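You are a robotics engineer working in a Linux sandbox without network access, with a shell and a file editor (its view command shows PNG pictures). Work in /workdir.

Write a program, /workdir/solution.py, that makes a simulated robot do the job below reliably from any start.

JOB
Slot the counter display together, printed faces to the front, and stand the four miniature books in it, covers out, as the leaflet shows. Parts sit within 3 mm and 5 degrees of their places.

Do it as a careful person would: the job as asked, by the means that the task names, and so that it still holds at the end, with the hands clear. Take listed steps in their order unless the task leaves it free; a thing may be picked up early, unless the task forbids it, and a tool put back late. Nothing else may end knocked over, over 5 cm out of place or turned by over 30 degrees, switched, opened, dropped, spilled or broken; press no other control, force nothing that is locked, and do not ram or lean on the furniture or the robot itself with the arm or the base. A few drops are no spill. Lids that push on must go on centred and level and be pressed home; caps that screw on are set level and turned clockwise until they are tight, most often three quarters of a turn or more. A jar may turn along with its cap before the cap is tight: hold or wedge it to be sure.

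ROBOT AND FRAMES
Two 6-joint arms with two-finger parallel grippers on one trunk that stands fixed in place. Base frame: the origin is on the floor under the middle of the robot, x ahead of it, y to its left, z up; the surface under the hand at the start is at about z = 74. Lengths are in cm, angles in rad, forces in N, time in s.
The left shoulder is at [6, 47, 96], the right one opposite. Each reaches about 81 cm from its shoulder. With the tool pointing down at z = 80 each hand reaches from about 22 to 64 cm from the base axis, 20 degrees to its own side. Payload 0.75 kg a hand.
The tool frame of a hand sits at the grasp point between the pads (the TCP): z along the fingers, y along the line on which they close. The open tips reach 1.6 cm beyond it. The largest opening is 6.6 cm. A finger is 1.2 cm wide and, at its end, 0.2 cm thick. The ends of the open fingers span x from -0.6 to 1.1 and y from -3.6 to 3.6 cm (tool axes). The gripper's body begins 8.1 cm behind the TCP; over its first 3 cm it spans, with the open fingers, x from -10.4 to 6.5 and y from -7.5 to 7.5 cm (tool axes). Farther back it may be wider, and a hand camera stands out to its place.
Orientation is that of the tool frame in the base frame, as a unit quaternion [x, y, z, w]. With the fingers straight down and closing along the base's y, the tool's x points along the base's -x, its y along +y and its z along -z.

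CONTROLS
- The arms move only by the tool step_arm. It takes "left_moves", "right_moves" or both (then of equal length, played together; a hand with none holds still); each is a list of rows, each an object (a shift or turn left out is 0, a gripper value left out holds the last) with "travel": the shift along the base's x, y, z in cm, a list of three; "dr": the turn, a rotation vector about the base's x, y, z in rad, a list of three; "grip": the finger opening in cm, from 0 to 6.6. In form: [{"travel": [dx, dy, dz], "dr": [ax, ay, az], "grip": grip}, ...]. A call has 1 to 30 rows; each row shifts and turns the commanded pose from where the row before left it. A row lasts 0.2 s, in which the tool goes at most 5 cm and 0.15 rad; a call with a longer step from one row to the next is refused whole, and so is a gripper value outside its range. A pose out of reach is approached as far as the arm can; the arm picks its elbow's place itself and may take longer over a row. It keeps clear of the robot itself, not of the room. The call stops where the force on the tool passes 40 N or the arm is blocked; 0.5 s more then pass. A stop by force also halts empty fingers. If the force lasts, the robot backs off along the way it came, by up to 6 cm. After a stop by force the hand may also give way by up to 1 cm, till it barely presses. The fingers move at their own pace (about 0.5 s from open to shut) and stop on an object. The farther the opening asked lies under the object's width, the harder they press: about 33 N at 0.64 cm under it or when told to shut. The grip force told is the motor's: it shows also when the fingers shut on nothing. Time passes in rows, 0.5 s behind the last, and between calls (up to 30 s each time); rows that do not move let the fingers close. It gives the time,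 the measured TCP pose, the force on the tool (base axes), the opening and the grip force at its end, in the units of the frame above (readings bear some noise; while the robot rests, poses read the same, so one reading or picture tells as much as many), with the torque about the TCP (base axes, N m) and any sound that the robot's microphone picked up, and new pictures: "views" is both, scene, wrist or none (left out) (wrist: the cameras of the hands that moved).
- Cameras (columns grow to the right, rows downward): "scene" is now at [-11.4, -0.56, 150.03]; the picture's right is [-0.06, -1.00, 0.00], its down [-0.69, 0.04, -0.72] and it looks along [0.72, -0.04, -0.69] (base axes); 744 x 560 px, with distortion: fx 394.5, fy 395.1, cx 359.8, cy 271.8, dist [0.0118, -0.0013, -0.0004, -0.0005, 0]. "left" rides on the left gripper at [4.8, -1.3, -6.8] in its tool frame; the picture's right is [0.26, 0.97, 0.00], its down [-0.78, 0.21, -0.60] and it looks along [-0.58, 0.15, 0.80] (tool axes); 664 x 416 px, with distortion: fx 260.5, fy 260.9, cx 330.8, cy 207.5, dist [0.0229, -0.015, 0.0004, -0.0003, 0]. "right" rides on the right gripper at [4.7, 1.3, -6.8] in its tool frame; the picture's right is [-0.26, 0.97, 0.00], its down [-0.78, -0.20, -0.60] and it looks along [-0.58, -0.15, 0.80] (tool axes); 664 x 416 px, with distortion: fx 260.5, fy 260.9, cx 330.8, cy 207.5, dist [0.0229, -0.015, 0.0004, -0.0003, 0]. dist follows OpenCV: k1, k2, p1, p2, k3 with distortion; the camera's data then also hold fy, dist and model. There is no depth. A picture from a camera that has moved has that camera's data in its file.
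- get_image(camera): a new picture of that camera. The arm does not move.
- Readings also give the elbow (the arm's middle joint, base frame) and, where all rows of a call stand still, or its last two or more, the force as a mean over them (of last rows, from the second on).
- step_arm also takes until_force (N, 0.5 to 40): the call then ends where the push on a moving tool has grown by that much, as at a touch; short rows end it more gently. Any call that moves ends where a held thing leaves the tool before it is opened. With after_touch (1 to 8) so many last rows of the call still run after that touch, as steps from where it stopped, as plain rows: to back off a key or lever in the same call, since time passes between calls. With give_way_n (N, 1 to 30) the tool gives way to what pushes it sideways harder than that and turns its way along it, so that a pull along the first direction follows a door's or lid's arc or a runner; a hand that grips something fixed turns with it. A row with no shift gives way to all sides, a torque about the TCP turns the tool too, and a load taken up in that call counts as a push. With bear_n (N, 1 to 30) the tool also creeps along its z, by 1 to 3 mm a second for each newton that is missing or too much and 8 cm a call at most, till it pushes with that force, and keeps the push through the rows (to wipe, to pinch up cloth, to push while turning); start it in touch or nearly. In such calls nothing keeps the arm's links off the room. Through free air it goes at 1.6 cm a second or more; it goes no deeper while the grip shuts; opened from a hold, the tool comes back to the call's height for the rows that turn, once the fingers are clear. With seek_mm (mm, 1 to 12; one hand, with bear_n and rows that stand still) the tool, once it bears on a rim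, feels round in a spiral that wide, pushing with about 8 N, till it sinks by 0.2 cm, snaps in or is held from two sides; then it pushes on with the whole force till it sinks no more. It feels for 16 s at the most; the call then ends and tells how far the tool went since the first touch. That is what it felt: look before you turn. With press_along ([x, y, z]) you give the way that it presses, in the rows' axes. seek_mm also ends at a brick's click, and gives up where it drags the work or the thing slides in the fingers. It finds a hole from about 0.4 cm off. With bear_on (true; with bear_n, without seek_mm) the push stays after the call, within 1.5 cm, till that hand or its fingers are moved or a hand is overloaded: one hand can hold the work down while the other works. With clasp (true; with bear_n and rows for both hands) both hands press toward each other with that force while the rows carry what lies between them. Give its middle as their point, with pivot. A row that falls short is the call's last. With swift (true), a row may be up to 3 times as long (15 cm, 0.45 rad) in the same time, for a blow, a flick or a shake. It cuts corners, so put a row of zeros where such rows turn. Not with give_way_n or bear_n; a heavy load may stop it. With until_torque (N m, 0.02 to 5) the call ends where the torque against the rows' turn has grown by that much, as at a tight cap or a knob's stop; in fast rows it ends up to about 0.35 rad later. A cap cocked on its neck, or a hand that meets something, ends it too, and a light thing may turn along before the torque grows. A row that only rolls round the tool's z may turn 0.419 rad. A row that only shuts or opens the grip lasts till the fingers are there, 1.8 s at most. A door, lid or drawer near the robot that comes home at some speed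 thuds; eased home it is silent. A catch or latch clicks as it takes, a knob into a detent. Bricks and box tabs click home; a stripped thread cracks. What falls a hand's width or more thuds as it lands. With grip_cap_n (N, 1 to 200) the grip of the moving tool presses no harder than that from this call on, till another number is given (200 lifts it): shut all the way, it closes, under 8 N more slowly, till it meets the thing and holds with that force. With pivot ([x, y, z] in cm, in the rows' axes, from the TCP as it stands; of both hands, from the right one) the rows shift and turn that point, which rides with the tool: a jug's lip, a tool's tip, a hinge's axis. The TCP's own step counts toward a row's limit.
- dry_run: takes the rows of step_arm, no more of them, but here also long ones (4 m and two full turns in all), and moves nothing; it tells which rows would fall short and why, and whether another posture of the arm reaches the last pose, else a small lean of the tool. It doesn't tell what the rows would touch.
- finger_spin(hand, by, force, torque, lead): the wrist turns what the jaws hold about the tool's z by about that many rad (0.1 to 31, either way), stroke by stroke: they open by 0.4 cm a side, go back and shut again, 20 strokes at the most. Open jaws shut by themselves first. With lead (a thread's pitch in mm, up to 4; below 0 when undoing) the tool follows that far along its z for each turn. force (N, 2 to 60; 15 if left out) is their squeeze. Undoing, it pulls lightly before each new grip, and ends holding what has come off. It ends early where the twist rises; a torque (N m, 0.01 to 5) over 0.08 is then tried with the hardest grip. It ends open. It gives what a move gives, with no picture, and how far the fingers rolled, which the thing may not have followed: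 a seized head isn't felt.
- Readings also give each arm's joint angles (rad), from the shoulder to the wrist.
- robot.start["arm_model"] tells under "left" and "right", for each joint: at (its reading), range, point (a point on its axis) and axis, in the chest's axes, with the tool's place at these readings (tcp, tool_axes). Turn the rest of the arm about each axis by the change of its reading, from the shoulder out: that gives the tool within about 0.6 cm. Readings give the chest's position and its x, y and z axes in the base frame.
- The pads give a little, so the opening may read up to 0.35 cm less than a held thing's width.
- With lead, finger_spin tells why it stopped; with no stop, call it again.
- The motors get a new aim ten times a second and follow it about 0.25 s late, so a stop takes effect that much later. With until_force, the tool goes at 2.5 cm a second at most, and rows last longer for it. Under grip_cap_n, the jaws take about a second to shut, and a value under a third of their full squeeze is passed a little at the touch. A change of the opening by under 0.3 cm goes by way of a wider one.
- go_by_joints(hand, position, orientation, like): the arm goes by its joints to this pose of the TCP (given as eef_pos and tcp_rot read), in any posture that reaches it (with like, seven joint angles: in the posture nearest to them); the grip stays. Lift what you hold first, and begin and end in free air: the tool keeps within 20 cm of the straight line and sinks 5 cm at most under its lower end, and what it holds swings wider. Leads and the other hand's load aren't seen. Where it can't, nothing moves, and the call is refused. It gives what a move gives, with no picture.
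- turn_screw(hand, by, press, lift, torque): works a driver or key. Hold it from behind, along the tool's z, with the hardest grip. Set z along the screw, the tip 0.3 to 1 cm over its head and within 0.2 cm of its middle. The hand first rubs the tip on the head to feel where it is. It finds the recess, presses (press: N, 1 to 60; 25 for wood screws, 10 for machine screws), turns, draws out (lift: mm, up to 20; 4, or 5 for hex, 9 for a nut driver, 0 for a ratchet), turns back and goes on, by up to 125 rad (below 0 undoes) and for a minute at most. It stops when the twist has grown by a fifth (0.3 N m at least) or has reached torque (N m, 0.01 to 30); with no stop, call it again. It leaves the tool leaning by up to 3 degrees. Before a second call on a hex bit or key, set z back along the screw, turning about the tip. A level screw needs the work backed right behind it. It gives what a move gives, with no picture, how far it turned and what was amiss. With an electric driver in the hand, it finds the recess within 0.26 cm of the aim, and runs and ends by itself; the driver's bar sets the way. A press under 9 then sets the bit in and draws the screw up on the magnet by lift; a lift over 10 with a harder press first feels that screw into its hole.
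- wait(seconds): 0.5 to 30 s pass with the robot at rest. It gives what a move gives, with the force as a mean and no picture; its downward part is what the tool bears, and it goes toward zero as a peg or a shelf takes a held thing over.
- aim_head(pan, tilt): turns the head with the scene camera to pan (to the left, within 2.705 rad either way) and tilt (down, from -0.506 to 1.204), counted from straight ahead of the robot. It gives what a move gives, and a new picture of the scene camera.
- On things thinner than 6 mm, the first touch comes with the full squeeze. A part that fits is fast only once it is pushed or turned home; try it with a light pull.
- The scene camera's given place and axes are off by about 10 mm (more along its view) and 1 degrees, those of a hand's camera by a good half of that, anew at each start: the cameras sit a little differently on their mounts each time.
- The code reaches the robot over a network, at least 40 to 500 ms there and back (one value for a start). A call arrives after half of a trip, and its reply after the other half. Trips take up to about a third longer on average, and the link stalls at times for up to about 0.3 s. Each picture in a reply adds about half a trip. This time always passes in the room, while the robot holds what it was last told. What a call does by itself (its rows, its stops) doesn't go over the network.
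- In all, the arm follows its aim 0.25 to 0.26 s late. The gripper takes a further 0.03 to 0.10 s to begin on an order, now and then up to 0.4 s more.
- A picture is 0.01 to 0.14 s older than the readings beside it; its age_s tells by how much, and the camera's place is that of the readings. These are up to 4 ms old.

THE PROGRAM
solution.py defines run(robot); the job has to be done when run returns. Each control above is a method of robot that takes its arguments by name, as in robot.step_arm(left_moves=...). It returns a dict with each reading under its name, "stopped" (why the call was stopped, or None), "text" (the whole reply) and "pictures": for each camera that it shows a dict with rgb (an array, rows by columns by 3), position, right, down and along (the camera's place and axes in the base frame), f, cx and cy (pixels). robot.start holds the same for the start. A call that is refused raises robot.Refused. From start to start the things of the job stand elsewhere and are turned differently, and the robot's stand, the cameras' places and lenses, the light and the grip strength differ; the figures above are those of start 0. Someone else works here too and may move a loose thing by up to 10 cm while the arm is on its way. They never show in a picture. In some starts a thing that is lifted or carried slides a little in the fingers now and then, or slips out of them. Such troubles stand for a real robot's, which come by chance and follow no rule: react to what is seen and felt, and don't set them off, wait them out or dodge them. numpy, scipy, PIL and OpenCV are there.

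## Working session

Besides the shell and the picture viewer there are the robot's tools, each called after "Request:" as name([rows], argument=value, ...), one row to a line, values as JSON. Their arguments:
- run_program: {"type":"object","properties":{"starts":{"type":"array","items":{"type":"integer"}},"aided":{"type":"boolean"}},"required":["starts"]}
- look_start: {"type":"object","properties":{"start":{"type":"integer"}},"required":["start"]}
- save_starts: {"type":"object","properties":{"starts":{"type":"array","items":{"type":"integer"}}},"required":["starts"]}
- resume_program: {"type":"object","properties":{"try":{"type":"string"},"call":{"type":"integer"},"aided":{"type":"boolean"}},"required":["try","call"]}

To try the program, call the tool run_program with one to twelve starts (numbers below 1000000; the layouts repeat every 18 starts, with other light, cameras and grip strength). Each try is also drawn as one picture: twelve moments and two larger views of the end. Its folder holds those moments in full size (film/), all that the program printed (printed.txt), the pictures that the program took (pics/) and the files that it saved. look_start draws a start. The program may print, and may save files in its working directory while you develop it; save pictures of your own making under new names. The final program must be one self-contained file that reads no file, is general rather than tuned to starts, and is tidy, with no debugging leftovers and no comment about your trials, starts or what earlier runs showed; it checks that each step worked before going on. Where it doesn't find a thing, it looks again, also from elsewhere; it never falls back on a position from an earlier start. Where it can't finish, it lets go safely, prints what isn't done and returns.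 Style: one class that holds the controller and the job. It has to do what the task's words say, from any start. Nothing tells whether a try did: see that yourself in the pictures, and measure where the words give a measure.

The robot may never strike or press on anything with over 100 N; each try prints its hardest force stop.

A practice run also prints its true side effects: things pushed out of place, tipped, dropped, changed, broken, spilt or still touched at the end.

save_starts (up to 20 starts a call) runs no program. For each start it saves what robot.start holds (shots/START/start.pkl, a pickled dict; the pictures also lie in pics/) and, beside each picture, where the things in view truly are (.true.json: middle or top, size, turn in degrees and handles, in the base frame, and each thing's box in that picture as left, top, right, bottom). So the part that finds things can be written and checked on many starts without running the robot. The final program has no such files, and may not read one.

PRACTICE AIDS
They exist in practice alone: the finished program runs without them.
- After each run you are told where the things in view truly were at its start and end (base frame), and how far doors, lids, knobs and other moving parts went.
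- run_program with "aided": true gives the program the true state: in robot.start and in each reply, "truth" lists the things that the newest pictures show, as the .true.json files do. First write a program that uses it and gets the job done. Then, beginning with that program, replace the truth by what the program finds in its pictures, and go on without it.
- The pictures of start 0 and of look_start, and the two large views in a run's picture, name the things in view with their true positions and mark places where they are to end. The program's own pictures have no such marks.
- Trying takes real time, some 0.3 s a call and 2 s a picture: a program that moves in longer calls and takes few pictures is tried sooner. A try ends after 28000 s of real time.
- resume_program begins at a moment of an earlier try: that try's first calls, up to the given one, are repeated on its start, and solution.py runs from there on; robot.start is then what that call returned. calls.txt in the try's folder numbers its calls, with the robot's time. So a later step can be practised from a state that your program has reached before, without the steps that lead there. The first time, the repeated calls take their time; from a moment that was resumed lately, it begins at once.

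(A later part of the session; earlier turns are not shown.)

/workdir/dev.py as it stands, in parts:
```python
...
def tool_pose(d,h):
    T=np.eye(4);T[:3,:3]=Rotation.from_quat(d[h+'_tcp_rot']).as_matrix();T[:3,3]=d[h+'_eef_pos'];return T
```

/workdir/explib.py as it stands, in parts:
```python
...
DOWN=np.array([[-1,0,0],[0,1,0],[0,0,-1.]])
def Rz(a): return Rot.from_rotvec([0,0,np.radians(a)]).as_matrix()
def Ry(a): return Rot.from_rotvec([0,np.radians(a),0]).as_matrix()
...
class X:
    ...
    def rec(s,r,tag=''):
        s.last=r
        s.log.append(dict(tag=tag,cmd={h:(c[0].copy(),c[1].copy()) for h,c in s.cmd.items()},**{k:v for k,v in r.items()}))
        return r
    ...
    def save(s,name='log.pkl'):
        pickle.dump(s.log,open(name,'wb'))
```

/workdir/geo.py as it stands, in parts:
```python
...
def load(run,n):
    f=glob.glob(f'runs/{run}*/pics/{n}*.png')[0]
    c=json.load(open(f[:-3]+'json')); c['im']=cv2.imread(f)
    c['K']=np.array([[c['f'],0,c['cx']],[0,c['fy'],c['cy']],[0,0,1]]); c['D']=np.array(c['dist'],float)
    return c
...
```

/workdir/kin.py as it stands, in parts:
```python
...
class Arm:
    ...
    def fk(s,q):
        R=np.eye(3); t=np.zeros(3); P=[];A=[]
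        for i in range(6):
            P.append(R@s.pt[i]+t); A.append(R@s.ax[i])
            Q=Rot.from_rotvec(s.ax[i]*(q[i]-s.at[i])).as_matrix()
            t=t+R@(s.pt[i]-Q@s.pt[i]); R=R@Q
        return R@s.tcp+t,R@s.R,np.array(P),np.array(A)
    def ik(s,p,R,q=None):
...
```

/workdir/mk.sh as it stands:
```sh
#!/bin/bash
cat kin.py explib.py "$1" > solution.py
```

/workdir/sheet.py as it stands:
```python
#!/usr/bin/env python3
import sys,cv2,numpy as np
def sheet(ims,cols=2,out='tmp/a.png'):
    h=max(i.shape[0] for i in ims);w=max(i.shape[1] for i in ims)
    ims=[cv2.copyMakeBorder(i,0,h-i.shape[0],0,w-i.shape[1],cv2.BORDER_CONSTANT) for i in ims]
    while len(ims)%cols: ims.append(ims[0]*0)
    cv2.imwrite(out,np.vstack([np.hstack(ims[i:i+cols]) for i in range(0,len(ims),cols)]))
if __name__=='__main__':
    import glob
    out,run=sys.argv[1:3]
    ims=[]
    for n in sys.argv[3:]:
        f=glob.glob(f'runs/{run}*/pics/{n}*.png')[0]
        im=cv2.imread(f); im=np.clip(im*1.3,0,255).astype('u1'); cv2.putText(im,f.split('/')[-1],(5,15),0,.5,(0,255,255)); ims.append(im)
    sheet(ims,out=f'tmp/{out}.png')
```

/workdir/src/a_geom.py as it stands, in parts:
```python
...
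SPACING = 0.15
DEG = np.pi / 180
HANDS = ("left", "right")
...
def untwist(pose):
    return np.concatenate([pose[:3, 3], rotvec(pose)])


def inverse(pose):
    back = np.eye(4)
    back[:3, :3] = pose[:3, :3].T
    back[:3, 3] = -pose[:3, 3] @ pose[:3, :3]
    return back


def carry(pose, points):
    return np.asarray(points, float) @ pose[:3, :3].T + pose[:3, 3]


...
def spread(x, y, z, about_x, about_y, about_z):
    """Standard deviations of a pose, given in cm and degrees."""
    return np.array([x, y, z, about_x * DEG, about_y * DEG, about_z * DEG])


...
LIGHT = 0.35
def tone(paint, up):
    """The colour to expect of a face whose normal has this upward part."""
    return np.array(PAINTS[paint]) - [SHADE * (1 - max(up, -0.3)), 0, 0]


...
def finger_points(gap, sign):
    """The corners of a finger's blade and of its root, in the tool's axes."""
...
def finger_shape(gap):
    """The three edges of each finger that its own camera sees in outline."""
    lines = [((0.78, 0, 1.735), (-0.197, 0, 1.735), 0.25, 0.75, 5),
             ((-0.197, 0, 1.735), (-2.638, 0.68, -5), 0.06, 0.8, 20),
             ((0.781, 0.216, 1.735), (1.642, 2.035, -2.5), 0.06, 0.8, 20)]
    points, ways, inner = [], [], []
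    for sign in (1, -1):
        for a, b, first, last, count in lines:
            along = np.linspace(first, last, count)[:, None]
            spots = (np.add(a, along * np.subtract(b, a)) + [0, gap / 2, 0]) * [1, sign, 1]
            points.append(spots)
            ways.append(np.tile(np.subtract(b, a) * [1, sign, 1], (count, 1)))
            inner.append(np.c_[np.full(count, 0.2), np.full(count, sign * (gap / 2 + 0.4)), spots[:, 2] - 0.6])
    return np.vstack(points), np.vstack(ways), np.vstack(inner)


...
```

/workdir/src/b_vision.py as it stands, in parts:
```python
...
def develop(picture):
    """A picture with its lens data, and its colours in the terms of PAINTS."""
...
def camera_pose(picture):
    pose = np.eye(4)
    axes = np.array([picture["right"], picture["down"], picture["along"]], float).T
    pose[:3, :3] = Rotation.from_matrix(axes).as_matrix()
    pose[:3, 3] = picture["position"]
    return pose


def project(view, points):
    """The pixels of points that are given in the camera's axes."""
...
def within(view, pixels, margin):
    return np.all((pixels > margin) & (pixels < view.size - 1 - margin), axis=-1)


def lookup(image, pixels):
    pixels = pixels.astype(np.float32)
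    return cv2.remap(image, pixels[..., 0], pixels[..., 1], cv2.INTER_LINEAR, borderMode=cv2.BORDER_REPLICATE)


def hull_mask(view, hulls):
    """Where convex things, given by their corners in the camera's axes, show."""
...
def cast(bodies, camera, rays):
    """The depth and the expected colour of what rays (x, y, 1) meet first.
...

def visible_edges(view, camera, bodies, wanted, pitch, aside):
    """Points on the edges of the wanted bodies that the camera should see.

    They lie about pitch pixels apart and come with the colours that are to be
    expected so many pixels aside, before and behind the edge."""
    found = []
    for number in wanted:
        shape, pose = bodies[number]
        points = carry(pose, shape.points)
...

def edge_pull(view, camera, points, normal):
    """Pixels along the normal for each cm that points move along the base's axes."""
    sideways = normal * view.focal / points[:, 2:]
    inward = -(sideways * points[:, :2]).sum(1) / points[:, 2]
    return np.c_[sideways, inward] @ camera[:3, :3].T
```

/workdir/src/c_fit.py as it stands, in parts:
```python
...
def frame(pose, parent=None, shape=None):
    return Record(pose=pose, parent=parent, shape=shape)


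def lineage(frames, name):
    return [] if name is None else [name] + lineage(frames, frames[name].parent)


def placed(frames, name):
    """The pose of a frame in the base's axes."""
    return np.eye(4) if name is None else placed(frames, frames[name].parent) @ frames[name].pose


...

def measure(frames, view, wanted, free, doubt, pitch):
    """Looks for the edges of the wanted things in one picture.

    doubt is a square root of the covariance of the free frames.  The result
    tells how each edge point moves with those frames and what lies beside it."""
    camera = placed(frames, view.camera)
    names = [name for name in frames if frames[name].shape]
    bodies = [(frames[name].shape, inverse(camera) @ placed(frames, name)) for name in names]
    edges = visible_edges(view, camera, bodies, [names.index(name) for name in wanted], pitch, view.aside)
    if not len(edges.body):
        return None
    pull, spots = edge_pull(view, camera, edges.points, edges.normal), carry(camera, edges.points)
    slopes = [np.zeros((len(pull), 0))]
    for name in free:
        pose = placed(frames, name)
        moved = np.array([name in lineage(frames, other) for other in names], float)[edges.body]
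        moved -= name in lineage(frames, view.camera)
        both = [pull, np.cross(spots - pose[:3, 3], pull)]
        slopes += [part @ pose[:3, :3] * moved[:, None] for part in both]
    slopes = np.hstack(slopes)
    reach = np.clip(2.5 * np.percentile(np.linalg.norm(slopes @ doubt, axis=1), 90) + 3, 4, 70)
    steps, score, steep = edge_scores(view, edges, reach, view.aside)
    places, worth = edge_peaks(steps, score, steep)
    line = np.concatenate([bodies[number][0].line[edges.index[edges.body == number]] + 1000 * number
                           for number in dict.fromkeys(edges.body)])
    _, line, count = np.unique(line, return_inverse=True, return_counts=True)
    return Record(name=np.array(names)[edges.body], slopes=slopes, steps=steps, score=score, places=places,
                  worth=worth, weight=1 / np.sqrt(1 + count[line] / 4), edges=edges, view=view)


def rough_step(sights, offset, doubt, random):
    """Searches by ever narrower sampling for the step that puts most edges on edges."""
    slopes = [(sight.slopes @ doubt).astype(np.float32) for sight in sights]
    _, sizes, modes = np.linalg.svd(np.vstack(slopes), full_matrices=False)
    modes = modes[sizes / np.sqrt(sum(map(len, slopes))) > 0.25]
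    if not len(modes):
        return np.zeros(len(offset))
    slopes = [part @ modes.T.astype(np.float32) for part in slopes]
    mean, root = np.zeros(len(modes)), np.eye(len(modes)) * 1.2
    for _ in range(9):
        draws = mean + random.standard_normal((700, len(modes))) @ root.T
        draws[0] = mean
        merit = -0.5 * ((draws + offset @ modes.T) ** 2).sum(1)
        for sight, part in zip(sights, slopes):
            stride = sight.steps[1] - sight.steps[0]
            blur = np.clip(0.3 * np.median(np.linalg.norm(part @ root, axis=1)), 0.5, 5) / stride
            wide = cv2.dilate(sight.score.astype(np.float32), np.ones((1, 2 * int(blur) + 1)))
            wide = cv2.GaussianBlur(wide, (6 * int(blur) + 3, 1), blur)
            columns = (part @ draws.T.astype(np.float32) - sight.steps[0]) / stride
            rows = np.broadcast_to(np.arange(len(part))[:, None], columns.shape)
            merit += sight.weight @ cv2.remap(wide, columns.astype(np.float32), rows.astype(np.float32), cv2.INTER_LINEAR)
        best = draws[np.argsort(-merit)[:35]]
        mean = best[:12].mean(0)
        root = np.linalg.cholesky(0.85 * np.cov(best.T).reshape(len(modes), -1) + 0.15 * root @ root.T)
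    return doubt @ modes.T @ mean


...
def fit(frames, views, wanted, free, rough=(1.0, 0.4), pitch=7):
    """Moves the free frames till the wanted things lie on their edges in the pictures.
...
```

```bash
cd /workdir && cat > e5.py <<'EOF'

def run(robot):
    x=X(robot); rng=np.random.default_rng(int(abs(robot.start['left_eef_pos'][0])*100))
    H=('left','right'); A={h:Arm(robot.start['arm_model'][h]) for h in H}
    def q6(h): return np.array(x.last[h+'_joint angles'])[[0,1,3,4,5,6]]
    def both(T,n,views='none',tag='',hold=0):
        rows={}
        for h in H:
            p0,R0=x.cmd[h];p,R=T[h]
            d=p-p0; w=Rot.from_matrix(R@R0.T).as_rotvec()
            rows[h+'_moves']=[dict(travel=list(d/n),dr=list(w/n)) for _ in range(n)]+[dict(travel=[0,0,0])]*hold
            x.cmd[h]=(p,R)
        r=robot.step_arm(**rows,views=views); x.rec(r,tag)
        bad=[k for k in r if 'reach' in k]
        if r['stopped'] or bad: print(tag,r['stopped'],bad)
    for h,sg in zip(H,(1,-1)):
        p=np.array([36,20*sg,104.]);R=DOWN
        r=robot.go_by_joints(hand=h,position=list(p),orientation=list(Rot.from_matrix(R).as_quat()),like=list(x.last[h+'_joint angles']))
        x.cmd[h]=(p,R); x.rec(r,'joints')
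    for k in range(12):
        T={};n=1
        for h,sg in zip(H,(1,-1)):
            while True:
                p=np.array([rng.uniform(28,54),sg*rng.uniform(14,40),rng.uniform(97,106)])
                u=p[:2]-[6,47*sg]; a=np.degrees(np.arctan2(u[1],u[0]))
                R=Rz(a+rng.uniform(-50,50))@Ry(-rng.uniform(-5,35))@Rz(rng.uniform(-100,100))@DOWN
                q,e=A[h].ik(p,R,q6(h))
                w=np.linalg.norm(Rot.from_matrix(R@x.cmd[h][1].T).as_rotvec())
                if e<.01 and q[2]>.5 and q[4]>.4 and w<2.2 and np.abs(q-q6(h)).max()<2.2 and abs(q[5])<2.6 and (p-20*R[:,2])[1]*sg>13: break
            T[h]=(p,R); n=max(n,int(w/.12)+1,int(np.linalg.norm(p-x.cmd[h][0])/3)+1)
        both(T,n,tag='big',hold=1)
        both(T,1,views='wrist',tag='rest')
        Q={h:A[h].ik(*T[h],q6(h))[0] for h in H}
        for j in range(9):
            size=[.008,.015,.03][j%3]; n=[1,2,4][k%3]
            both({h:A[h].fk(Q[h]+rng.uniform(-1,1,6)*size)[:2] for h in H},n,tag='small%d'%n)
    x.log.insert(0,dict(robot.start,tag='start',cmd=None))
    x.save()
    print('done',x.last['time'])
EOF
./mk.sh e5.py
```

```text
(no output)
```

Request:
run_program(starts=[1,2,3], aided=true)

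```text
start 1: the program ran to its end; ended at 192 s after 134 calls; force stops 0; side effects: none; picture: runs/007_start1/film.png
truly, at the start (base frame, cm): display plinth middle [56.9, 3.0, 75.0], turned 85.0 degrees; side panel middle [57.2, 30.4, 82.5], turned -96.0 degrees; side panel middle [56.5, 23.4, 82.5], turned -96.0 degrees; front lip middle [39.5, -21.4, 76.6], turned -90.0 degrees; middle panel middle [59.3, -21.3, 79.2], turned -90.0 degrees; back panel middle [65.1, -21.2, 83.3], turned -90.0 degrees; card step middle [46.0, -21.4, 77.8], turned -90.0 degrees; header sign middle [53.0, -21.3, 78.8], turned -90.0 degrees; red miniature book middle [46.0, 23.7, 78.9], turned 174.0 degrees; green miniature book middle [40.5, 33.7, 78.9], turned 174.0 degrees; yellow miniature book middle [46.9, 33.0, 78.9], turned 174.0 degrees; blue miniature book middle [39.5, 24.4, 78.9], turned 174.0 degrees; cross panel holder middle [52.5, -21.3, 75.0], turned -90.0 degrees; side panel holder middle [50.9, 27.9, 75.1], turned -96.0 degrees
truly, at the end (base frame, cm): display plinth middle [56.9, 3.0, 75.0], turned 85.0 degrees; side panel middle [57.2, 30.4, 82.5], turned -96.0 degrees; side panel middle [56.5, 23.4, 82.5], turned -96.0 degrees; front lip middle [39.5, -21.4, 76.6], turned -90.0 degrees; middle panel middle [59.3, -21.3, 79.2], turned -90.0 degrees; back panel middle [65.1, -21.2, 83.3], turned -90.0 degrees; card step middle [46.0, -21.4, 77.8], turned -90.0 degrees; header sign middle [53.0, -21.3, 78.8], turned -90.0 degrees; red miniature book middle [46.0, 23.7, 78.9], turned 174.0 degrees; green miniature book middle [40.5, 33.7, 78.9], turned 174.0 degrees; yellow miniature book middle [46.9, 33.0, 78.9], turned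 174.0 degrees; blue miniature book middle [39.5, 24.4, 78.9], turned 174.0 degrees; cross panel holder middle [52.5, -21.3, 75.0], turned -90.0 degrees; side panel holder middle [50.9, 27.9, 75.1], turned -96.0 degrees; counter display leaflet middle [82.4, 3.9, 87.3], turned -97.0 degrees
done 191.9

start 2: the program ran to its end; ended at 168 s after 134 calls; force stops 0; side effects: none; picture: runs/007_start2/film.png
truly, at the start (base frame, cm): display plinth middle [55.7, 5.1, 75.0], turned 103.0 degrees; side panel middle [53.8, 32.5, 82.5], turned -91.0 degrees; side panel middle [53.8, 25.5, 82.5], turned -91.0 degrees; front lip middle [35.4, -25.9, 76.6], turned -95.0 degrees; middle panel middle [55.1, -27.7, 79.2], turned -95.0 degrees; back panel middle [60.9, -28.3, 83.3], turned -95.0 degrees; card step middle [38.1, -4.2, 77.0], turned 102.0 degrees; header sign middle [48.9, -27.2, 78.8], turned -95.0 degrees; red miniature book middle [42.1, 23.6, 78.9], turned -112.0 degrees; green miniature book middle [34.9, 33.3, 78.9], turned -111.0 degrees; yellow miniature book middle [42.5, 33.2, 78.9], turned -139.0 degrees; blue miniature book middle [36.7, 24.9, 78.9], turned 179.0 degrees; cross panel holder middle [48.4, -27.1, 75.0], turned -95.0 degrees; side panel holder middle [47.8, 29.4, 75.1], turned -91.0 degrees
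truly, at the end (base frame, cm): display plinth middle [55.7, 5.1, 75.0], turned 103.0 degrees; side panel middle [53.8, 32.5, 82.5], turned -91.0 degrees; side panel middle [53.8, 25.5, 82.5], turned -91.0 degrees; front lip middle [35.4, -25.9, 76.6], turned -95.0 degrees; middle panel middle [55.1, -27.7, 79.2], turned -95.0 degrees; back panel middle [60.9, -28.3, 83.3], turned -95.0 degrees; card step middle [38.1, -4.2, 77.0], turned 102.0 degrees; header sign middle [48.9, -27.2, 78.8], turned -95.0 degrees; red miniature book middle [42.1, 23.6, 78.9], turned -112.0 degrees; green miniature book middle [34.9, 33.3, 78.9], turned -111.0 degrees; yellow miniature book middle [42.5, 33.2, 78.9], turned -139.0 degrees; blue miniature book middle [36.7, 24.9, 78.9], turned 179.0 degrees; cross panel holder middle [48.4, -27.1, 75.0], turned -95.0 degrees; side panel holder middle [47.8, 29.4, 75.1], turned -91.0 degrees
done 167.5

start 3: the program ran to its end; ended at 198 s after 134 calls; force stops 0; side effects: none; picture: runs/007_start3/film.png
truly, at the start (base frame, cm): display plinth middle [48.7, -12.1, 75.0], turned -24.0 degrees; side panel middle [53.4, 17.2, 82.5], turned -93.0 degrees; side panel middle [53.0, 10.2, 82.5], turned -93.0 degrees; front lip middle [33.6, -45.3, 76.6], turned -77.0 degrees; middle panel middle [52.9, -41.0, 79.2], turned -77.0 degrees; back panel middle [58.5, -39.7, 83.3], turned -77.0 degrees; card step middle [31.8, -16.6, 77.0], turned -86.0 degrees; header sign middle [46.8, -42.4, 78.8], turned -77.0 degrees; red miniature book middle [43.7, 10.8, 78.9], turned -19.0 degrees; green miniature book middle [36.6, 19.8, 78.9], turned 177.0 degrees; yellow miniature book middle [43.1, 19.4, 78.9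], turned 177.0 degrees; blue miniature book middle [36.0, 10.4, 78.9], turned 177.0 degrees; side panel holder middle [47.3, 14.5, 75.1], turned -93.0 degrees; cross panel holder middle [46.3, -42.5, 75.0], turned -77.0 degrees
truly, at the end (base frame, cm): display plinth middle [48.7, -12.1, 75.0], turned -24.0 degrees; side panel middle [53.4, 17.2, 82.5], turned -93.0 degrees; side panel middle [53.0, 10.2, 82.5], turned -93.0 degrees; front lip middle [33.6, -45.3, 76.6], turned -77.0 degrees; middle panel middle [52.9, -41.0, 79.2], turned -77.0 degrees; back panel middle [58.5, -39.7, 83.3], turned -77.0 degrees; card step middle [31.8, -16.6, 77.0], turned -86.0 degrees; header sign middle [46.8, -42.4, 78.8], turned -77.0 degrees; red miniature book middle [43.7, 10.8, 78.9], turned -19.0 degrees; green miniature book middle [36.6, 19.8, 78.9], turned 177.0 degrees; yellow miniature book middle [43.1, 19.4, 78.9], turned 177.0 degrees; blue miniature book middle [36.0, 10.4, 78.9], turned 177.0 degrees; cross panel holder middle [46.3, -42.5, 75.0], turned -77.0 degrees; side panel holder middle [47.3, 14.5, 75.1], turned -93.0 degrees; counter display leaflet middle [77.2, -18.7, 87.3], turned -89.0 degrees
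done 197.6
```

```bash
cd /workdir && cat > t3.py <<'EOF'
import pickle,numpy as np
from kin import *
from scipy.optimize import least_squares
np.set_printoptions(precision=2,suppress=True,linewidth=170)
D=[]
for s in (1,2,3):
  L=pickle.load(open(f'runs/007_start{s}/log.pkl','rb'))
  for h in('left','right'):
    A=Arm(L[0]['arm_model'][h]); pq=None
    for d in L[2:]:
        q0=np.array(d[h+'_joint angles'])[[0,1,3,4,5,6]]
        p,R=np.array(d[h+'_eef_pos']),Rot.from_quat(d[h+'_tcp_rot']).as_matrix()
        q,_=A.ik(p,R,q0); c,_=A.ik(*d['cmd'][h],q0)
        a,B,P,X=A.fk(q0)
        g=np.array([0,0,-1.])
        # gravity moments per joint of: elbow, wrist, tcp, tool x
        f=np.zeros((6,4))
        for j in range(6):
            for k,(pt,first) in enumerate(((P[2],2),(P[4],4),(a,6))):
                if j<first: f[j,k]=X[j]@np.cross(pt-P[j],g)
            f[j,3]=X[j]@np.cross(B[:,0]*10,g)
        if pq is not None: D.append(dict(s=s,h=h,tag=d['tag'],q=q,q0=q0,c=c,dq=q0-pq,dc=c-pc,lag=(c-q0)*1e3,lag2=(c-q)*1e3,f=f,F=d[h+'_force']))
        pq,pc=q0,c
pickle.dump(D,open('tmp/lag.pkl','wb'))
print('q-q0',np.array([d['q']-d['q0'] for d in D]).std(0)*1e3)
import matplotlib
EOF
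python3 t3.py 2>&1 | tail -3
cat > t4.py <<'EOF'
import pickle,numpy as np
np.set_printoptions(precision=2,suppress=True,linewidth=170)
D=pickle.load(open('tmp/lag.pkl','rb'))
G=sorted({(d['s'],d['h']) for d in D})
for j in range(6):
    S=[d for d in D if abs(d['dq'][j])>.004]
    y=np.array([d['lag'][j] for d in S]); sg=np.sign([d['dq'][j] for d in S]); f=np.array([d['f'][j] for d in S])
    gi=np.eye(6)[[G.index((d['s'],d['h'])) for d in S]]
    X=np.c_[f,sg,np.ones(len(y))]
    w=np.linalg.lstsq(X,y,rcond=None)[0]; sag=f@w[:4]
    print('joint',j,len(y),'w',w,'res',(y-X@w).std().round(2),'sag range',sag.min().round(1),sag.max().round(1))
    X=np.c_[f,sg*abs(sag),gi*sg[:,None],gi]
    w=np.linalg.lstsq(X,y,rcond=None)[0]; r=y-X@w
    print('    w',w[:5],'d',w[5:11],'off',w[11:],'res',r.std().round(2),{t:(r*sg)[[d['tag']==t for d in S]].mean().round(1) for t in('big','small1','small2','small4')},{t:(r*sg)[[d['tag']==t for d in S]].std().round(1) for t in('big','small1','small2','small4')})
    print('    creep',np.abs([d['dq'][j] for d in D if d['tag']=='rest']).mean()*1e3)
EOF
python3 t4.py | sed 's/np.float64//g'
```

```text
  File "/workdir/t3.py", line 26, in <module>
    import matplotlib
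ModuleNotFoundError: No module named 'matplotlib'
joint 0 489 w [ 0.   -0.    0.    0.    2.51 -0.01] res 4.22 sag range 0.0 0.0
    w [ 0. -0.  0. -0.  0.] d [2.95 2.37 2.15 2.17 2.62 2.7 ] off [-0.76  0.64 -1.89 -2.49  6.17 -1.82] res 2.96 {'big': (0.2), 'small1': (-0.4), 'small2': (0.1), 'small4': (0.2)} {'big': (3.0), 'small1': (3.3), 'small2': (3.1), 'small4': (2.4)}
    creep 0.3055555555555558
joint 1 271 w [-0.11 -0.23 -0.1  -0.3   9.77 -0.45] res 5.57 sag range -20.4 -4.0
    w [-0.11 -0.28 -0.08 -0.3   0.55] d [3.78 3.9  4.12 3.12 4.22 3.8 ] off [ 1.65  2.45  0.54  0.31 -4.93 -0.12] res 4.66 {'big': (-0.6), 'small1': (-0.2), 'small2': (0.3), 'small4': (0.6)} {'big': (5.5), 'small1': (5.1), 'small2': (4.0), 'small4': (3.5)}
    creep 0.5000000000000004
joint 2 376 w [  0.     0.59   0.06   0.68   6.01 -25.85] res 8.5 sag range 12.1 25.2
    w [ 0.    0.74 -0.21  0.56  0.12] d [3.93 4.12 5.04 4.84 2.05 5.26] off [-31.76 -22.45 -19.44 -20.23 -18.5  -19.94] res 7.27 {'big': (1.7), 'small1': (0.0), 'small2': (-0.7), 'small4': (-0.6)} {'big': (7.8), 'small1': (9.1), 'small2': (5.8), 'small4': (5.9)}
    creep 0.8333333333333434
joint 3 507 w [  0.   185.54  -0.4    0.05   2.16  -0.07] res 3.41 sag range -3.2 3.5
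    w [  0.   410.83  -0.41   0.07   0.08] d [1.93 1.61 3.03 2.45 1.96 1.46] off [ 0.53  1.62 -0.9  -1.35 -1.79  0.48] res 3.26 {'big': (-0.6), 'small1': (0.1), 'small2': (0.2), 'small4': (-0.0)} {'big': (3.4), 'small1': (3.5), 'small2': (3.3), 'small4': (2.8)}
    creep 0.486111111111111
joint 4 510 w [ 0.    0.   -0.44 -0.22  2.67  1.1 ] res 6.32 sag range -5.0 3.1
    w [ 0.   -0.   -0.18 -0.18 -0.07] d [2.83 3.91 3.   3.14 2.77 1.71] off [ 7.07 -0.55 -1.65 -2.96  0.94 -1.09] res 5.38 {'big': (-0.1), 'small1': (0.2), 'small2': (0.4), 'small4': (-0.5)} {'big': (5.8), 'small1': (6.6), 'small2': (4.3), 'small4': (4.7)}
    creep 0.45833333333333526
joint 5 554 w [  0.     0.   738.99   0.6    1.99  -0.67] res 6.04 sag range -3.2 2.3
    w [  0.    -0.   555.3    0.27  -0.46] d [1.85 1.93 3.64 2.1  2.16 2.04] off [ 0.55 -4.59 -3.58  0.68  6.58 -3.92] res 4.62 {'big': (0.9), 'small1': (0.1), 'small2': (-0.2), 'small4': (-0.2)} {'big': (3.8), 'small1': (5.5), 'small2': (4.5), 'small4': (4.1)}
    creep 0.5694444444444389
```

```bash
cd /workdir && cat > t5.py <<'EOF'
import pickle,numpy as np
np.set_printoptions(precision=0,suppress=True,linewidth=170)
D=pickle.load(open('tmp/lag.pkl','rb'))
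f=lambda a:' '.join('%4.0f'%x for x in a)
for d in [d for d in D if d['s']==1 and d['h']=='left'][:44]:
    print('%-6s'%d['tag'],'dc',f(d['dc'].clip(-.9,.9)*1e3),'| dq',f(d['dq'].clip(-.9,.9)*1e3),'| lag',f(d['lag']), np.round(d['q'],1) if d['tag']=='rest' else '')
EOF
python3 t5.py; python3 -c "
import pickle
L=pickle.load(open('/workdir/runs/007_start1/log.pkl','rb'))
print(L[1]['text'][:700]); print(L[5]['text'][:900])"
```

```text
big    dc   35   33   45   -2  -76 -900 | dq   35   19   35   -5  -75 -900 | lag    2  -11    7    2   -2   -3 
rest   dc   -0   -0    0    0   -0   -0 | dq    0    0    2    1    0   -5 | lag    2  -11    5    1   -2    2 [ 1.  0.  2. -0.  2. -1.]
small1 dc   -5   -0   -3    5   -4    3 | dq    0    0    0    0   -7    5 | lag   -3  -11    2    6    0    0 
small1 dc   -2   12   -3    3   -1   11 | dq   -2    7    2    5   -3    7 | lag   -3   -6   -3    4    2    4 
small1 dc  -22  -24   23  -38    9   -6 | dq  -26    0    5  -33   16   -1 | lag    1  -30   15   -1   -5   -1 
small1 dc   30    6  -13   33   -3   -7 | dq   30    0    2   28   -6   -9 | lag    1  -24   -0    5   -2    1 
small1 dc  -12   16    0    1  -14   -9 | dq   -7    0    1    2  -15   -7 | lag   -4   -8   -1    4   -1   -1 
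small1 dc   19   -7   10   18  -12   -3 | dq   10    1    7   21   -9   -7 | lag    5  -16    2    1   -4    3 
small1 dc   -6   -3  -22  -21   32   14 | dq    0    0   -7  -18   26   14 | lag   -0  -19  -13   -2    2    3 
small1 dc   -2    6    7   -2   -2  -15 | dq   -1    0    0   -5    0   -9 | lag   -1  -13   -6    1    1   -2 
small1 dc    6  -23  -27   -2  -29    6 | dq    0   -3  -24    0  -21    0 | lag    5  -33   -9   -0   -8    3 
big    dc -195 -397  480  289 -195 -900 | dq -180 -410  470  281 -208 -900 | lag  -10  -20    1    7    5   -5 
rest   dc    0    0   -0   -0    0    0 | dq    0    0    1    0    2    0 | lag  -10  -20   -0    7    3   -5 [ 1. -0.  2.  0.  1. -3.]
small2 dc    2    2    6   -6   -7    6 | dq   -2    0    4   -1    0    4 | lag   -6  -18    2    2   -5   -3 
small2 dc  -16    3  -12    8   13  -12 | dq  -12    0    0    3    4   -6 | lag  -10  -15  -10    7    4   -9 
small2 dc   24  -23  -21  -26  -12    9 | dq   17  -19  -16  -23   -4    2 | lag   -3  -19  -15    5   -3   -2 
small2 dc   -8   11   33   15   11   -2 | dq   -1    0   21   13    0    2 | lag  -10   -8   -3    7    7   -5 
small2 dc  -10   15   -4   13   -6    0 | dq   -7   12    0    8    0    2 | lag  -13   -5   -8   12    1   -7 
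small2 dc   24  -36    8   -2   26   15 | dq    8  -18    2    9   19    7 | lag    3  -23   -2    1    8    1 
small2 dc  -15   23   -5   -0  -31   -9 | dq   -8    9    0   -2  -21   -7 | lag   -4   -9   -7    3   -2   -1 
small2 dc  -10   17    7    9    8  -22 | dq   -7   12    3    5   -1  -21 | lag   -6   -4   -3    6    8   -3 
small2 dc   12   -1  -15   -2   21   43 | dq    1    4   -3    2   24   28 | lag    5   -9  -15    2    5   12 
big    dc   42  271 -210 -188  -82  900 | dq   44  269 -211 -187  -82  900 | lag    3   -7  -14    2    5    1 
rest   dc    0    0   -0   -0    0    0 | dq    0    0   -2    0    0    0 | lag    3   -7  -12    2    5    1 [ 1.  0.  2.  0.  1. -1.]
small4 dc    5    3    8   -5    1    2 | dq    5    3    0   -3    4    1 | lag    3   -7   -4   -0    2    2 
small4 dc   -9  -14    6   13   11    1 | dq   -5    0    5   12    8    0 | lag   -1  -21   -3    1    5    3 
small4 dc   -2   35  -23  -19  -40  -25 | dq    0   21  -17  -16  -21  -19 | lag   -3   -7   -9   -2  -14   -3 
small4 dc    2  -29    8   17   21   17 | dq   -2  -10    0   14    4   11 | lag    1  -26   -1    2    3    3 
small4 dc   -8    9  -11  -20    2    4 | dq   -7    0    1  -10    2    3 | lag   -0  -17  -13   -8    3    4 
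small4 dc  -14  -21  -12   26  -16   -9 | dq  -10   -7  -17   16   -6   -3 | lag   -5  -31   -8    2   -7   -2 
small4 dc   30   17   32  -14   18   18 | dq   23   -2   24   -9    9   12 | lag    3  -12   -1   -3    2    4 
small4 dc    8    0  -17   12    4    0 | dq    7    0   -1    9    4    3 | lag    3  -12  -16   -0    2    1 
small4 dc  -27    7   24  -34  -28    1 | dq  -21    2   10  -30  -28    0 | lag   -3   -7   -2   -4    1    2 
big    dc -290 -369  499  205 -439 -900 | dq -285 -356  501  197 -438 -900 | lag   -8  -20   -4    4   -0   -6 
rest   dc   -0    0    0    0    0   -0 | dq    0   -2    0    0    0   -2 | lag   -8  -18   -4    4   -0   -4 [ 0. -0.  2.  0.  1. -2.]
small1 dc    6   -5    2   -1   -2   -4 | dq    2   -4    2   -8   -2    4 | lag   -3  -19   -5   11   -0  -12 
small1 dc  -13   12  -14    2   -9   -3 | dq   -7    0   -2    3   -5   -5 | lag   -9   -6  -17   10   -5  -10 
small1 dc    9  -14   22  -24   12   31 | dq    0   -1    3  -10    7   15 | lag   -0  -19    2   -4    0    6 
small1 dc   -4   12  -11   27    1  -22 | dq    2    0    4    7    0   -1 | lag   -7   -7  -13   16    2  -15 
small1 dc    2  -19   11   -4   10    6 | dq    0   -7    0    1    3    0 | lag   -5  -19   -2   11    9  -10 
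small1 dc   -9    1   -8   -6   16    7 | dq   -7   -2    0    0   21    1 | lag   -7  -16  -10    5    4   -3 
small1 dc   16   17    5   -0  -31  -15 | dq   10    3    0    0  -24  -12 | lag   -0   -2   -5    5   -3   -6 
small1 dc  -12    1    1    9   -5  -11 | dq   -5    4    2    9   -6  -17 | lag   -8   -4   -6    5   -2   -1 
small1 dc  -17   -9  -29   -4  -11  -14 | dq  -18    0  -21   -4   -8  -11 | lag   -6  -13  -14    4   -5   -4 
time: 1.2
left_eef_pos: [36.16, 19.92, 102.95]
left_tcp_rot: [0.0, 1.0, 0.009, -0.01]
left_force: [3.5, -2.6, 1.4]
left_wrist_torque: [0.08, 0.03, -0.02]
left_finger_gap: 6.58
left_finger_force: 0.1
left_joint angles: [0.731, 0.176, 0.0, 1.447, 0.002, 1.546, 0.73]
left_elbow: [14.48, 39.48, 124.58]
right_eef_pos: [37.44, -18.33, 99.67]
right_tcp_rot: [-0.002, 1.0, -0.005, -0.005]
right_force: [-0.7, -1.2, -0.2]
right_wrist_torque: [0.03, -0.04, 0.01]
right_finger_gap: 6.6
right_finger_force: 0.0
right_joint angles: [0.74, 0.248, 0.0, 1.456, 0.0, 1.454, 0.735]
right_elbow: [15.87, -38.28, 123.66]
chest position: [0.01, 0.01, 96.0]
chest axes: [[1.0, 0.0, 0.0], [0.0, 1.0, 0.0], [0.0, 0.0, 1.0]
time: 9.3
left_eef_pos: [35.83, 18.35, 100.99]
left_tcp_rot: [0.863, 0.505, 0.0, -0.002]
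left_force: [1.1, -1.3, 2.3]
left_wrist_torque: [0.03, -0.01, 0.02]
left_finger_gap: 6.58
left_finger_force: 0.2
left_joint angles: [0.766, 0.194, 0.0, 1.487, -0.002, 1.464, -1.318]
left_elbow: [14.38, 38.92, 124.3]
right_eef_pos: [43.34, -34.09, 98.42]
right_tcp_rot: [0.069, 0.998, -0.003, 0.009]
right_force: [-0.9, -0.8, 0.4]
right_wrist_torque: [0.02, 0.07, -0.05]
right_finger_gap: 6.6
right_finger_force: 0.0
right_joint angles: [0.34, 0.136, 0.0, 1.655, -0.014, 1.337, 0.48]
right_elbow: [15.27, -43.79, 124.95]
left joints allow a turn about the tool's z of: [1.745, -4.363]
right joints allow a turn about the tool's z of: [2.443, -3.491]
chest position: [0.01, 0.01, 96.0]
chest axes: [[1.0, 0.0, 0.0], [0.0, 1.0, 0.0], [0.0, 0.0, 1.0]]
head pan, tilt: [0.176, 0.733]
```

```bash
cd /workdir && python3 - <<'EOF'
import re
s=open('src/c_fit.py').read()
a=s.index('def measure('); b=s.index('def rough_step(')
s=s[:a]+'''def slopes_of(frames, view, edges, free):
    """Pixels that each edge point moves along its normal with the free frames."""
    camera = placed(frames, view.camera)
    pull, spots = edge_pull(view, camera, edges.points, edges.normal), carry(camera, edges.points)
    names, owner = np.unique(edges.name, return_inverse=True)
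    slopes = [np.zeros((len(pull), 0))]
    for name in free:
        pose = placed(frames, name)
        moved = np.array([name in lineage(frames, other) for other in names], float)[owner]
        moved -= name in lineage(frames, view.camera)
        slopes += [part @ pose[:3, :3] * moved[:, None] for part in (pull, np.cross(spots - pose[:3, 3], pull))]
    return np.hstack(slopes)


def measure(frames, view, wanted, free, doubt, pitch):
    """Looks for the edges of the wanted things in one picture.

    doubt is a square root of the covariance of the free frames.  Where a hand
    is what is wanted, it is the outline of the camera's own fingers."""
    camera = placed(frames, view.camera)
    if wanted[0] in HANDS:
        edges, scores = finger_edges(view, inverse(frames[view.camera].pose), wanted[0]), finger_scores
    else:
        bodies = {name: (part.shape, inverse(camera) @ placed(frames, name)) for name, part in frames.items() if part.shape}
        edges, scores = visible_edges(view, camera, bodies, wanted, pitch), edge_scores
    if not len(edges.name):
        return None
    slopes = slopes_of(frames, view, edges, free)
    reach = np.clip(2.5 * np.percentile(np.linalg.norm(slopes @ doubt, axis=1), 90) + 3, 4, 80)
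    steps = np.arange(-np.ceil(3 * reach / view.aside) - 4, np.ceil(3 * reach / view.aside) + 5) * view.aside / 3
    pixels = project(view, edges.points)[:, None] + steps[:, None] * edges.normal[:, None]
    score = scores(view, edges, pixels) * within(view, pixels[:, 4:-4], 1)
    places, worth = edge_peaks(view, pixels, steps[4:-4], score)
    _, line, count = np.unique(edges.line, return_inverse=True, return_counts=True)
    return Record(name=edges.name, slopes=slopes, steps=steps[4:-4], score=score, places=places,
                  worth=worth, weight=1 / np.sqrt(1 + count[line] / 4), edges=edges, view=view)


'''+s[b:]
open('src/c_fit.py','w').write(s)
s=open('src/b_vision.py').read()
a=s.index('def visible_edges('); b=s.index('def edge_pull(')
s=s[:a]+'''def image_normals(view, points, ways):
    """The normals of edges in the picture, and their pixels for each cm."""
    run = (ways[:, :2] - points[:, :2] / points[:, 2:] * ways[:, 2:]) / points[:, 2:] * view.focal[0]
    pace = np.linalg.norm(run, axis=1) + 1e-6
    return np.c_[run[:, 1], -run[:, 0]] / pace[:, None], pace


def visible_edges(view, camera, bodies, wanted, pitch):
    """Points on the edges of the wanted bodies that the camera should see.

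    They lie about pitch pixels apart and come with the colours that are to be
    expected before and behind the edge."""
    found = []
    for number, name in enumerate(wanted):
        shape, pose = bodies[name]
        points = carry(pose, shape.points)
        normal, pace = image_normals(view, points, shape.ways @ pose[:3, :3].T)
        stride = 2 ** np.clip(np.round(np.log2(pitch / (pace * SPACING))), 0, np.where(shape.printed, 2, 6))
        legible = (pace > 2.5 * view.aside) & (pose[:3, 1] @ pose[:3, 3] > 0)
        keep = ((shape.order % stride == 0) & (legible | ~shape.printed) & (points[:, 2] > 2)
                & within(view, project(view, points), 3))
        found.append([column[keep] for column in (np.full(len(keep), name), shape.line + 1000 * number,
                                                  points, normal, shape.printed)])
    name, line, points, normal, printed = columns = [np.concatenate(column) for column in zip(*found)]
    if len(name):
        keep = lookup(view.hidden, project(view, points)[:, None])[:, 0] == 0
        keep &= cast(bodies.values(), camera, points / points[:, 2:])[0] > points[:, 2] - 0.03
        name, line, points, normal, printed = (column[keep] for column in columns)
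    rays, beside = points / points[:, 2:], np.c_[normal, np.zeros(len(name))] * view.aside / view.focal[0]
    before, behind = np.split(cast(bodies.values(), camera, np.vstack([rays - beside, rays + beside]))[1], 2)
    for owner in np.unique(name[printed]):
        dots = printed & (name == owner)
        behind[dots], before[dots] = (tone(paint, 0) for paint in bodies[owner][0].dot_paints)
    keep = np.linalg.norm((behind - before) * [LIGHT, 1, 1], axis=1) > 0.08
    return Record(name=name[keep], line=line[keep], points=points[keep], normal=normal[keep],
                  before=before[keep], behind=behind[keep])


def edge_scores(view, edges, pixels):
    """How well the picture shows each expected edge at pixels along its normal."""
    weights = np.array([LIGHT, 1, 1], np.float32)
    along_edge = edges.normal[:, None, ::-1] * [1.0, -1.0]
    line = sum(lookup(view.colours, pixels + step * along_edge) for step in (-1, 0, 1)) / 3 * weights
    line = cv2.blur(line, (3, 1))
    before, behind = line[:, :-8], line[:, 8:]
    want_before, want_behind = ((side * weights).astype(np.float32)[:, None] for side in (edges.before, edges.behind))
    want, rise = want_behind - want_before, behind - before
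    size = np.linalg.norm(want, axis=2)
    along = np.maximum((rise * want).sum(2) / size, 0)
    agree = along / (np.linalg.norm(rise, axis=2) + 0.01)
    misfit = (((before - want_before) ** 2).sum(2) + ((behind - want_behind) ** 2).sum(2)) / (0.1 + 0.25 * size) ** 2
    score = np.tanh(along / (0.05 + 0.3 * size)) * agree ** 2 / (1 + (misfit / 3) ** 2)
    return score * (lookup(view.hidden, pixels[:, 4:-4]) == 0)


def finger_edges(view, tool, hand):
    """Points on the outline of the camera's own fingers, with outward normals."""
    points, ways, inner, line = finger_shape(view.gap)
    points = carry(tool, points)
    normal, _ = image_normals(view, points, ways @ tool[:3, :3].T)
    outward = project(view, points) - project(view, carry(tool, inner))
    normal *= np.sign((outward * normal).sum(1))[:, None]
    return Record(name=np.full(len(points), hand), line=line, points=points, normal=normal)


def finger_scores(view, edges, pixels):
    """How well a black finger ends at pixels along each normal."""
    line = cv2.blur(lookup(view.colours, pixels), (3, 1))
    before, behind = line[:, :-8], line[:, 8:]
    black = (before[..., 0] < -0.9) & (np.linalg.norm(before[..., 1:], axis=2) < 0.3)
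    return black * np.tanh(np.maximum(behind - before, 0)[..., 0] / 0.5)


def edge_peaks(view, pixels, steps, score):
    """The places where the colour changes most steeply, with their scores."""
    raw = cv2.blur(lookup(view.rgb, pixels), (3, 1))
    steep = np.linalg.norm(raw[:, 5:-3] - raw[:, 3:-5], axis=2)
    left, middle, right = steep[:, :-2], steep[:, 1:-1], steep[:, 2:]
    fine = 0.5 * (left - right) / np.minimum(left - 2 * middle + right, -1e-3)
    places = steps[1:-1] + (steps[1] - steps[0]) * np.clip(fine, -0.5, 0.5)
    worth = score[:, 1:-1] * (middle > left) * (middle >= right) * middle / (middle + 2)
    best = np.argsort(-worth, axis=1)[:, :4]
    return np.take_along_axis(places, best, 1), np.take_along_axis(worth, best, 1)


'''+s[b:]
open('src/b_vision.py','w').write(s)
s=open('src/a_geom.py').read()
s=s.replace("    return np.vstack(points), np.vstack(ways), np.vstack(inner)\n","    line = np.concatenate([np.full(len(spots), number) for number, spots in enumerate(points)])\n    return np.vstack(points), np.vstack(ways), np.vstack(inner), line\n")
open('src/a_geom.py','w').write(s)
EOF
cat >> dev.py <<'EOF'
def hand_view(d,h,fr,mount=None):
    p=d['pictures'][h]
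    v=develop(p);v.camera=h+' eye';v.aside=2.0;v.gap=d[h+'_finger_gap']
    T=tool_pose(d,h); M=inverse(T)@camera_pose(p) if mount is None else mount
    fr[h]=frame(T); fr[h+' eye']=frame(M,h)
    v.hidden=hull_mask(v,[carry(inverse(M),q) for s in(1,-1) for q in finger_points(v.gap,s)])
    return v
def calibrate(d,h):
    fr={};v=hand_view(d,h,fr)
    r=fit(fr,[v],[h],{h+' eye':spread(.5,.5,.5,.45,.45,.45)},rough=(1,.4,.15))
    return fr[h+' eye'].pose,r
EOF
cat > t6.py <<'EOF'
from dev import *
m,E=pickle.load(open('tmp/fing.pkl','rb'))
for s in range(18):
  d=pickle.load(open(f'shots/{s}/start.pkl','rb'))
  for h in HANDS:
    M0=inverse(tool_pose(d,h))@camera_pose(d['pictures'][h]); e=E[str(s)+h]
    M0[:3,:3]=cv2.Rodrigues(e[3:])[0]@M0[:3,:3]; M0[:3,3]+=e[:3]
    M,r=calibrate(d,h)
    x=untwist(M@inverse(M0))
    print(s,h[0],x[:3],x[3:]/DEG,round(r.share[h],2),end=' | ' if h=='left' else '\n')
print(r.sigma)
EOF
python3 t6.py
```

```text
0 l [ 0.01  0.   -0.01] [0.08 0.04 0.07] 0.98 | 0 r [ 0.  0. -0.] [0.12 0.03 0.09] 0.97
1 l [-0. -0. -0.] [-0.07 -0.13 -0.01] 0.98 | 1 r [ 0.01  0.   -0.01] [-0.    0.1   0.01] 1.0
2 l [ 0.  0. -0.] [0.05 0.03 0.08] 1.0 | 2 r [ 0.    0.   -0.01] [0.04 0.01 0.02] 1.0
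3 l [ 0.01  0.   -0.01] [0.13 0.04 0.09] 1.0 | 3 r [ 0.    0.   -0.01] [ 0.    0.05 -0.01] 1.0
4 l [ 0.    0.   -0.01] [ 0.05 -0.01  0.04] 0.98 | 4 r [ 0.   -0.   -0.01] [-0.06 -0.06 -0.07] 0.99
5 l [-0. -0. -0.] [ 0.02 -0.08  0.02] 0.99 | 5 r [-0.  0.  0.] [ 0.01 -0.09  0.03] 0.95
6 l [ 0. -0.  0.] [-0.    0.07 -0.02] 0.99 | 6 r [ 0.   -0.   -0.01] [-0.07 -0.02 -0.05] 0.99
7 l [ 0.    0.   -0.01] [ 0.05 -0.07  0.04] 0.96 | 7 r [ 0.  0. -0.] [0.09 0.   0.03] 1.0
8 l [ 0. -0. -0.] [-0.    0.06 -0.01] 0.99 | 8 r [ 0.   -0.   -0.01] [-0.07 -0.1  -0.05] 1.0
9 l [-0.   -0.   -0.01] [ 0.03 -0.01  0.02] 0.99 | 9 r [ 0.11 -0.08 -0.12] [-0.34 -0.18 -0.52] 0.94
10 l [ 0. -0. -0.] [-0.06  0.09 -0.03] 0.98 | 10 r [ 0.  0. -0.] [0.04 0.1  0.04] 0.99
11 l [-0.43 -0.3   1.23] [-0.09  0.08 -1.61] 0.94 | 11 r [ 0.01 -0.   -0.01] [-0.16  0.01 -0.14] 1.0
12 l [ 0.    0.   -0.01] [0.01 0.02 0.03] 0.98 | 12 r [ 0.01  0.   -0.01] [-0.04  0.21 -0.02] 1.0
13 l [ 0.01  0.01 -0.01] [0.21 0.05 0.18] 1.0 | 13 r [ 0.  0. -0.] [ 0.06 -0.1   0.03] 0.98
14 l [ 0.   -0.   -0.02] [-0.   -0.05  0.02] 0.99 | 14 r [ 0.01 -0.   -0.03] [-0.11 -0.01 -0.14] 1.0
15 l [-0.   -0.02 -0.01] [-0.42 -0.06 -0.23] 0.98 | 15 r [-0.1  -0.12  0.08] [-0.07 -0.17 -0.44] 0.99
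16 l [-0.    0.   -0.02] [0.24 0.03 0.16] 1.0 | 16 r [-0.09  0.05  0.14] [ 0.15 -0.1   0.07] 0.98
17 l [ 0.01  0.   -0.02] [ 0.02  0.09 -0.01] 0.97 | 17 r [ 0. -0. -0.] [-0.03 -0.02 -0.03] 0.99
{'right eye': array([0.04, 0.03, 0.02, 0.  , 0.  , 0.  ])}
```

```bash
cd /workdir && cat > t7.py <<'EOF'
from dev import *
m,E=pickle.load(open('tmp/fing.pkl','rb'))
ims=[]
for s,h in((11,'left'),(9,'right'),(15,'right'),(16,'right')):
    d=pickle.load(open(f'shots/{s}/start.pkl','rb'))
    M0=inverse(tool_pose(d,h))@camera_pose(d['pictures'][h]); e=E[str(s)+h]; N=M0.copy()
    M0[:3,:3]=cv2.Rodrigues(e[3:])[0]@M0[:3,:3]; M0[:3,3]+=e[:3]
    M,r=calibrate(d,h)
    print(untwist(inverse(N)@M0),untwist(inverse(N)@M))
    v=r.sights[0].view
    im=np.clip(v.rgb[...,::-1]*1.3,0,255).astype('u1')
    for MM,c in((M0,(0,0,255)),(M,(0,255,0))):
        for p in project(v,finger_edges(v,inverse(MM),h).points): cv2.circle(im,tuple(np.round(p*16).astype(int)),16,c,-1,shift=4)
    ims.append(im)
sheet(ims)
EOF
python3 t7.py
```

```text
[ 0.56  0.46 -0.85 -0.   -0.01  0.01] [ 0.    0.    0.34 -0.    0.01 -0.01]
[-0.08  0.63 -0.1   0.   -0.01  0.  ] [-0.27  0.62 -0.24  0.   -0.    0.  ]
[ 0.19  0.35 -0.11 -0.   -0.01  0.01] [ 0.06  0.38  0.03 -0.   -0.    0.  ]
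[ 0.26  0.57 -0.04 -0.01  0.    0.  ] [ 0.35  0.52  0.12 -0.01 -0.    0.  ]
```

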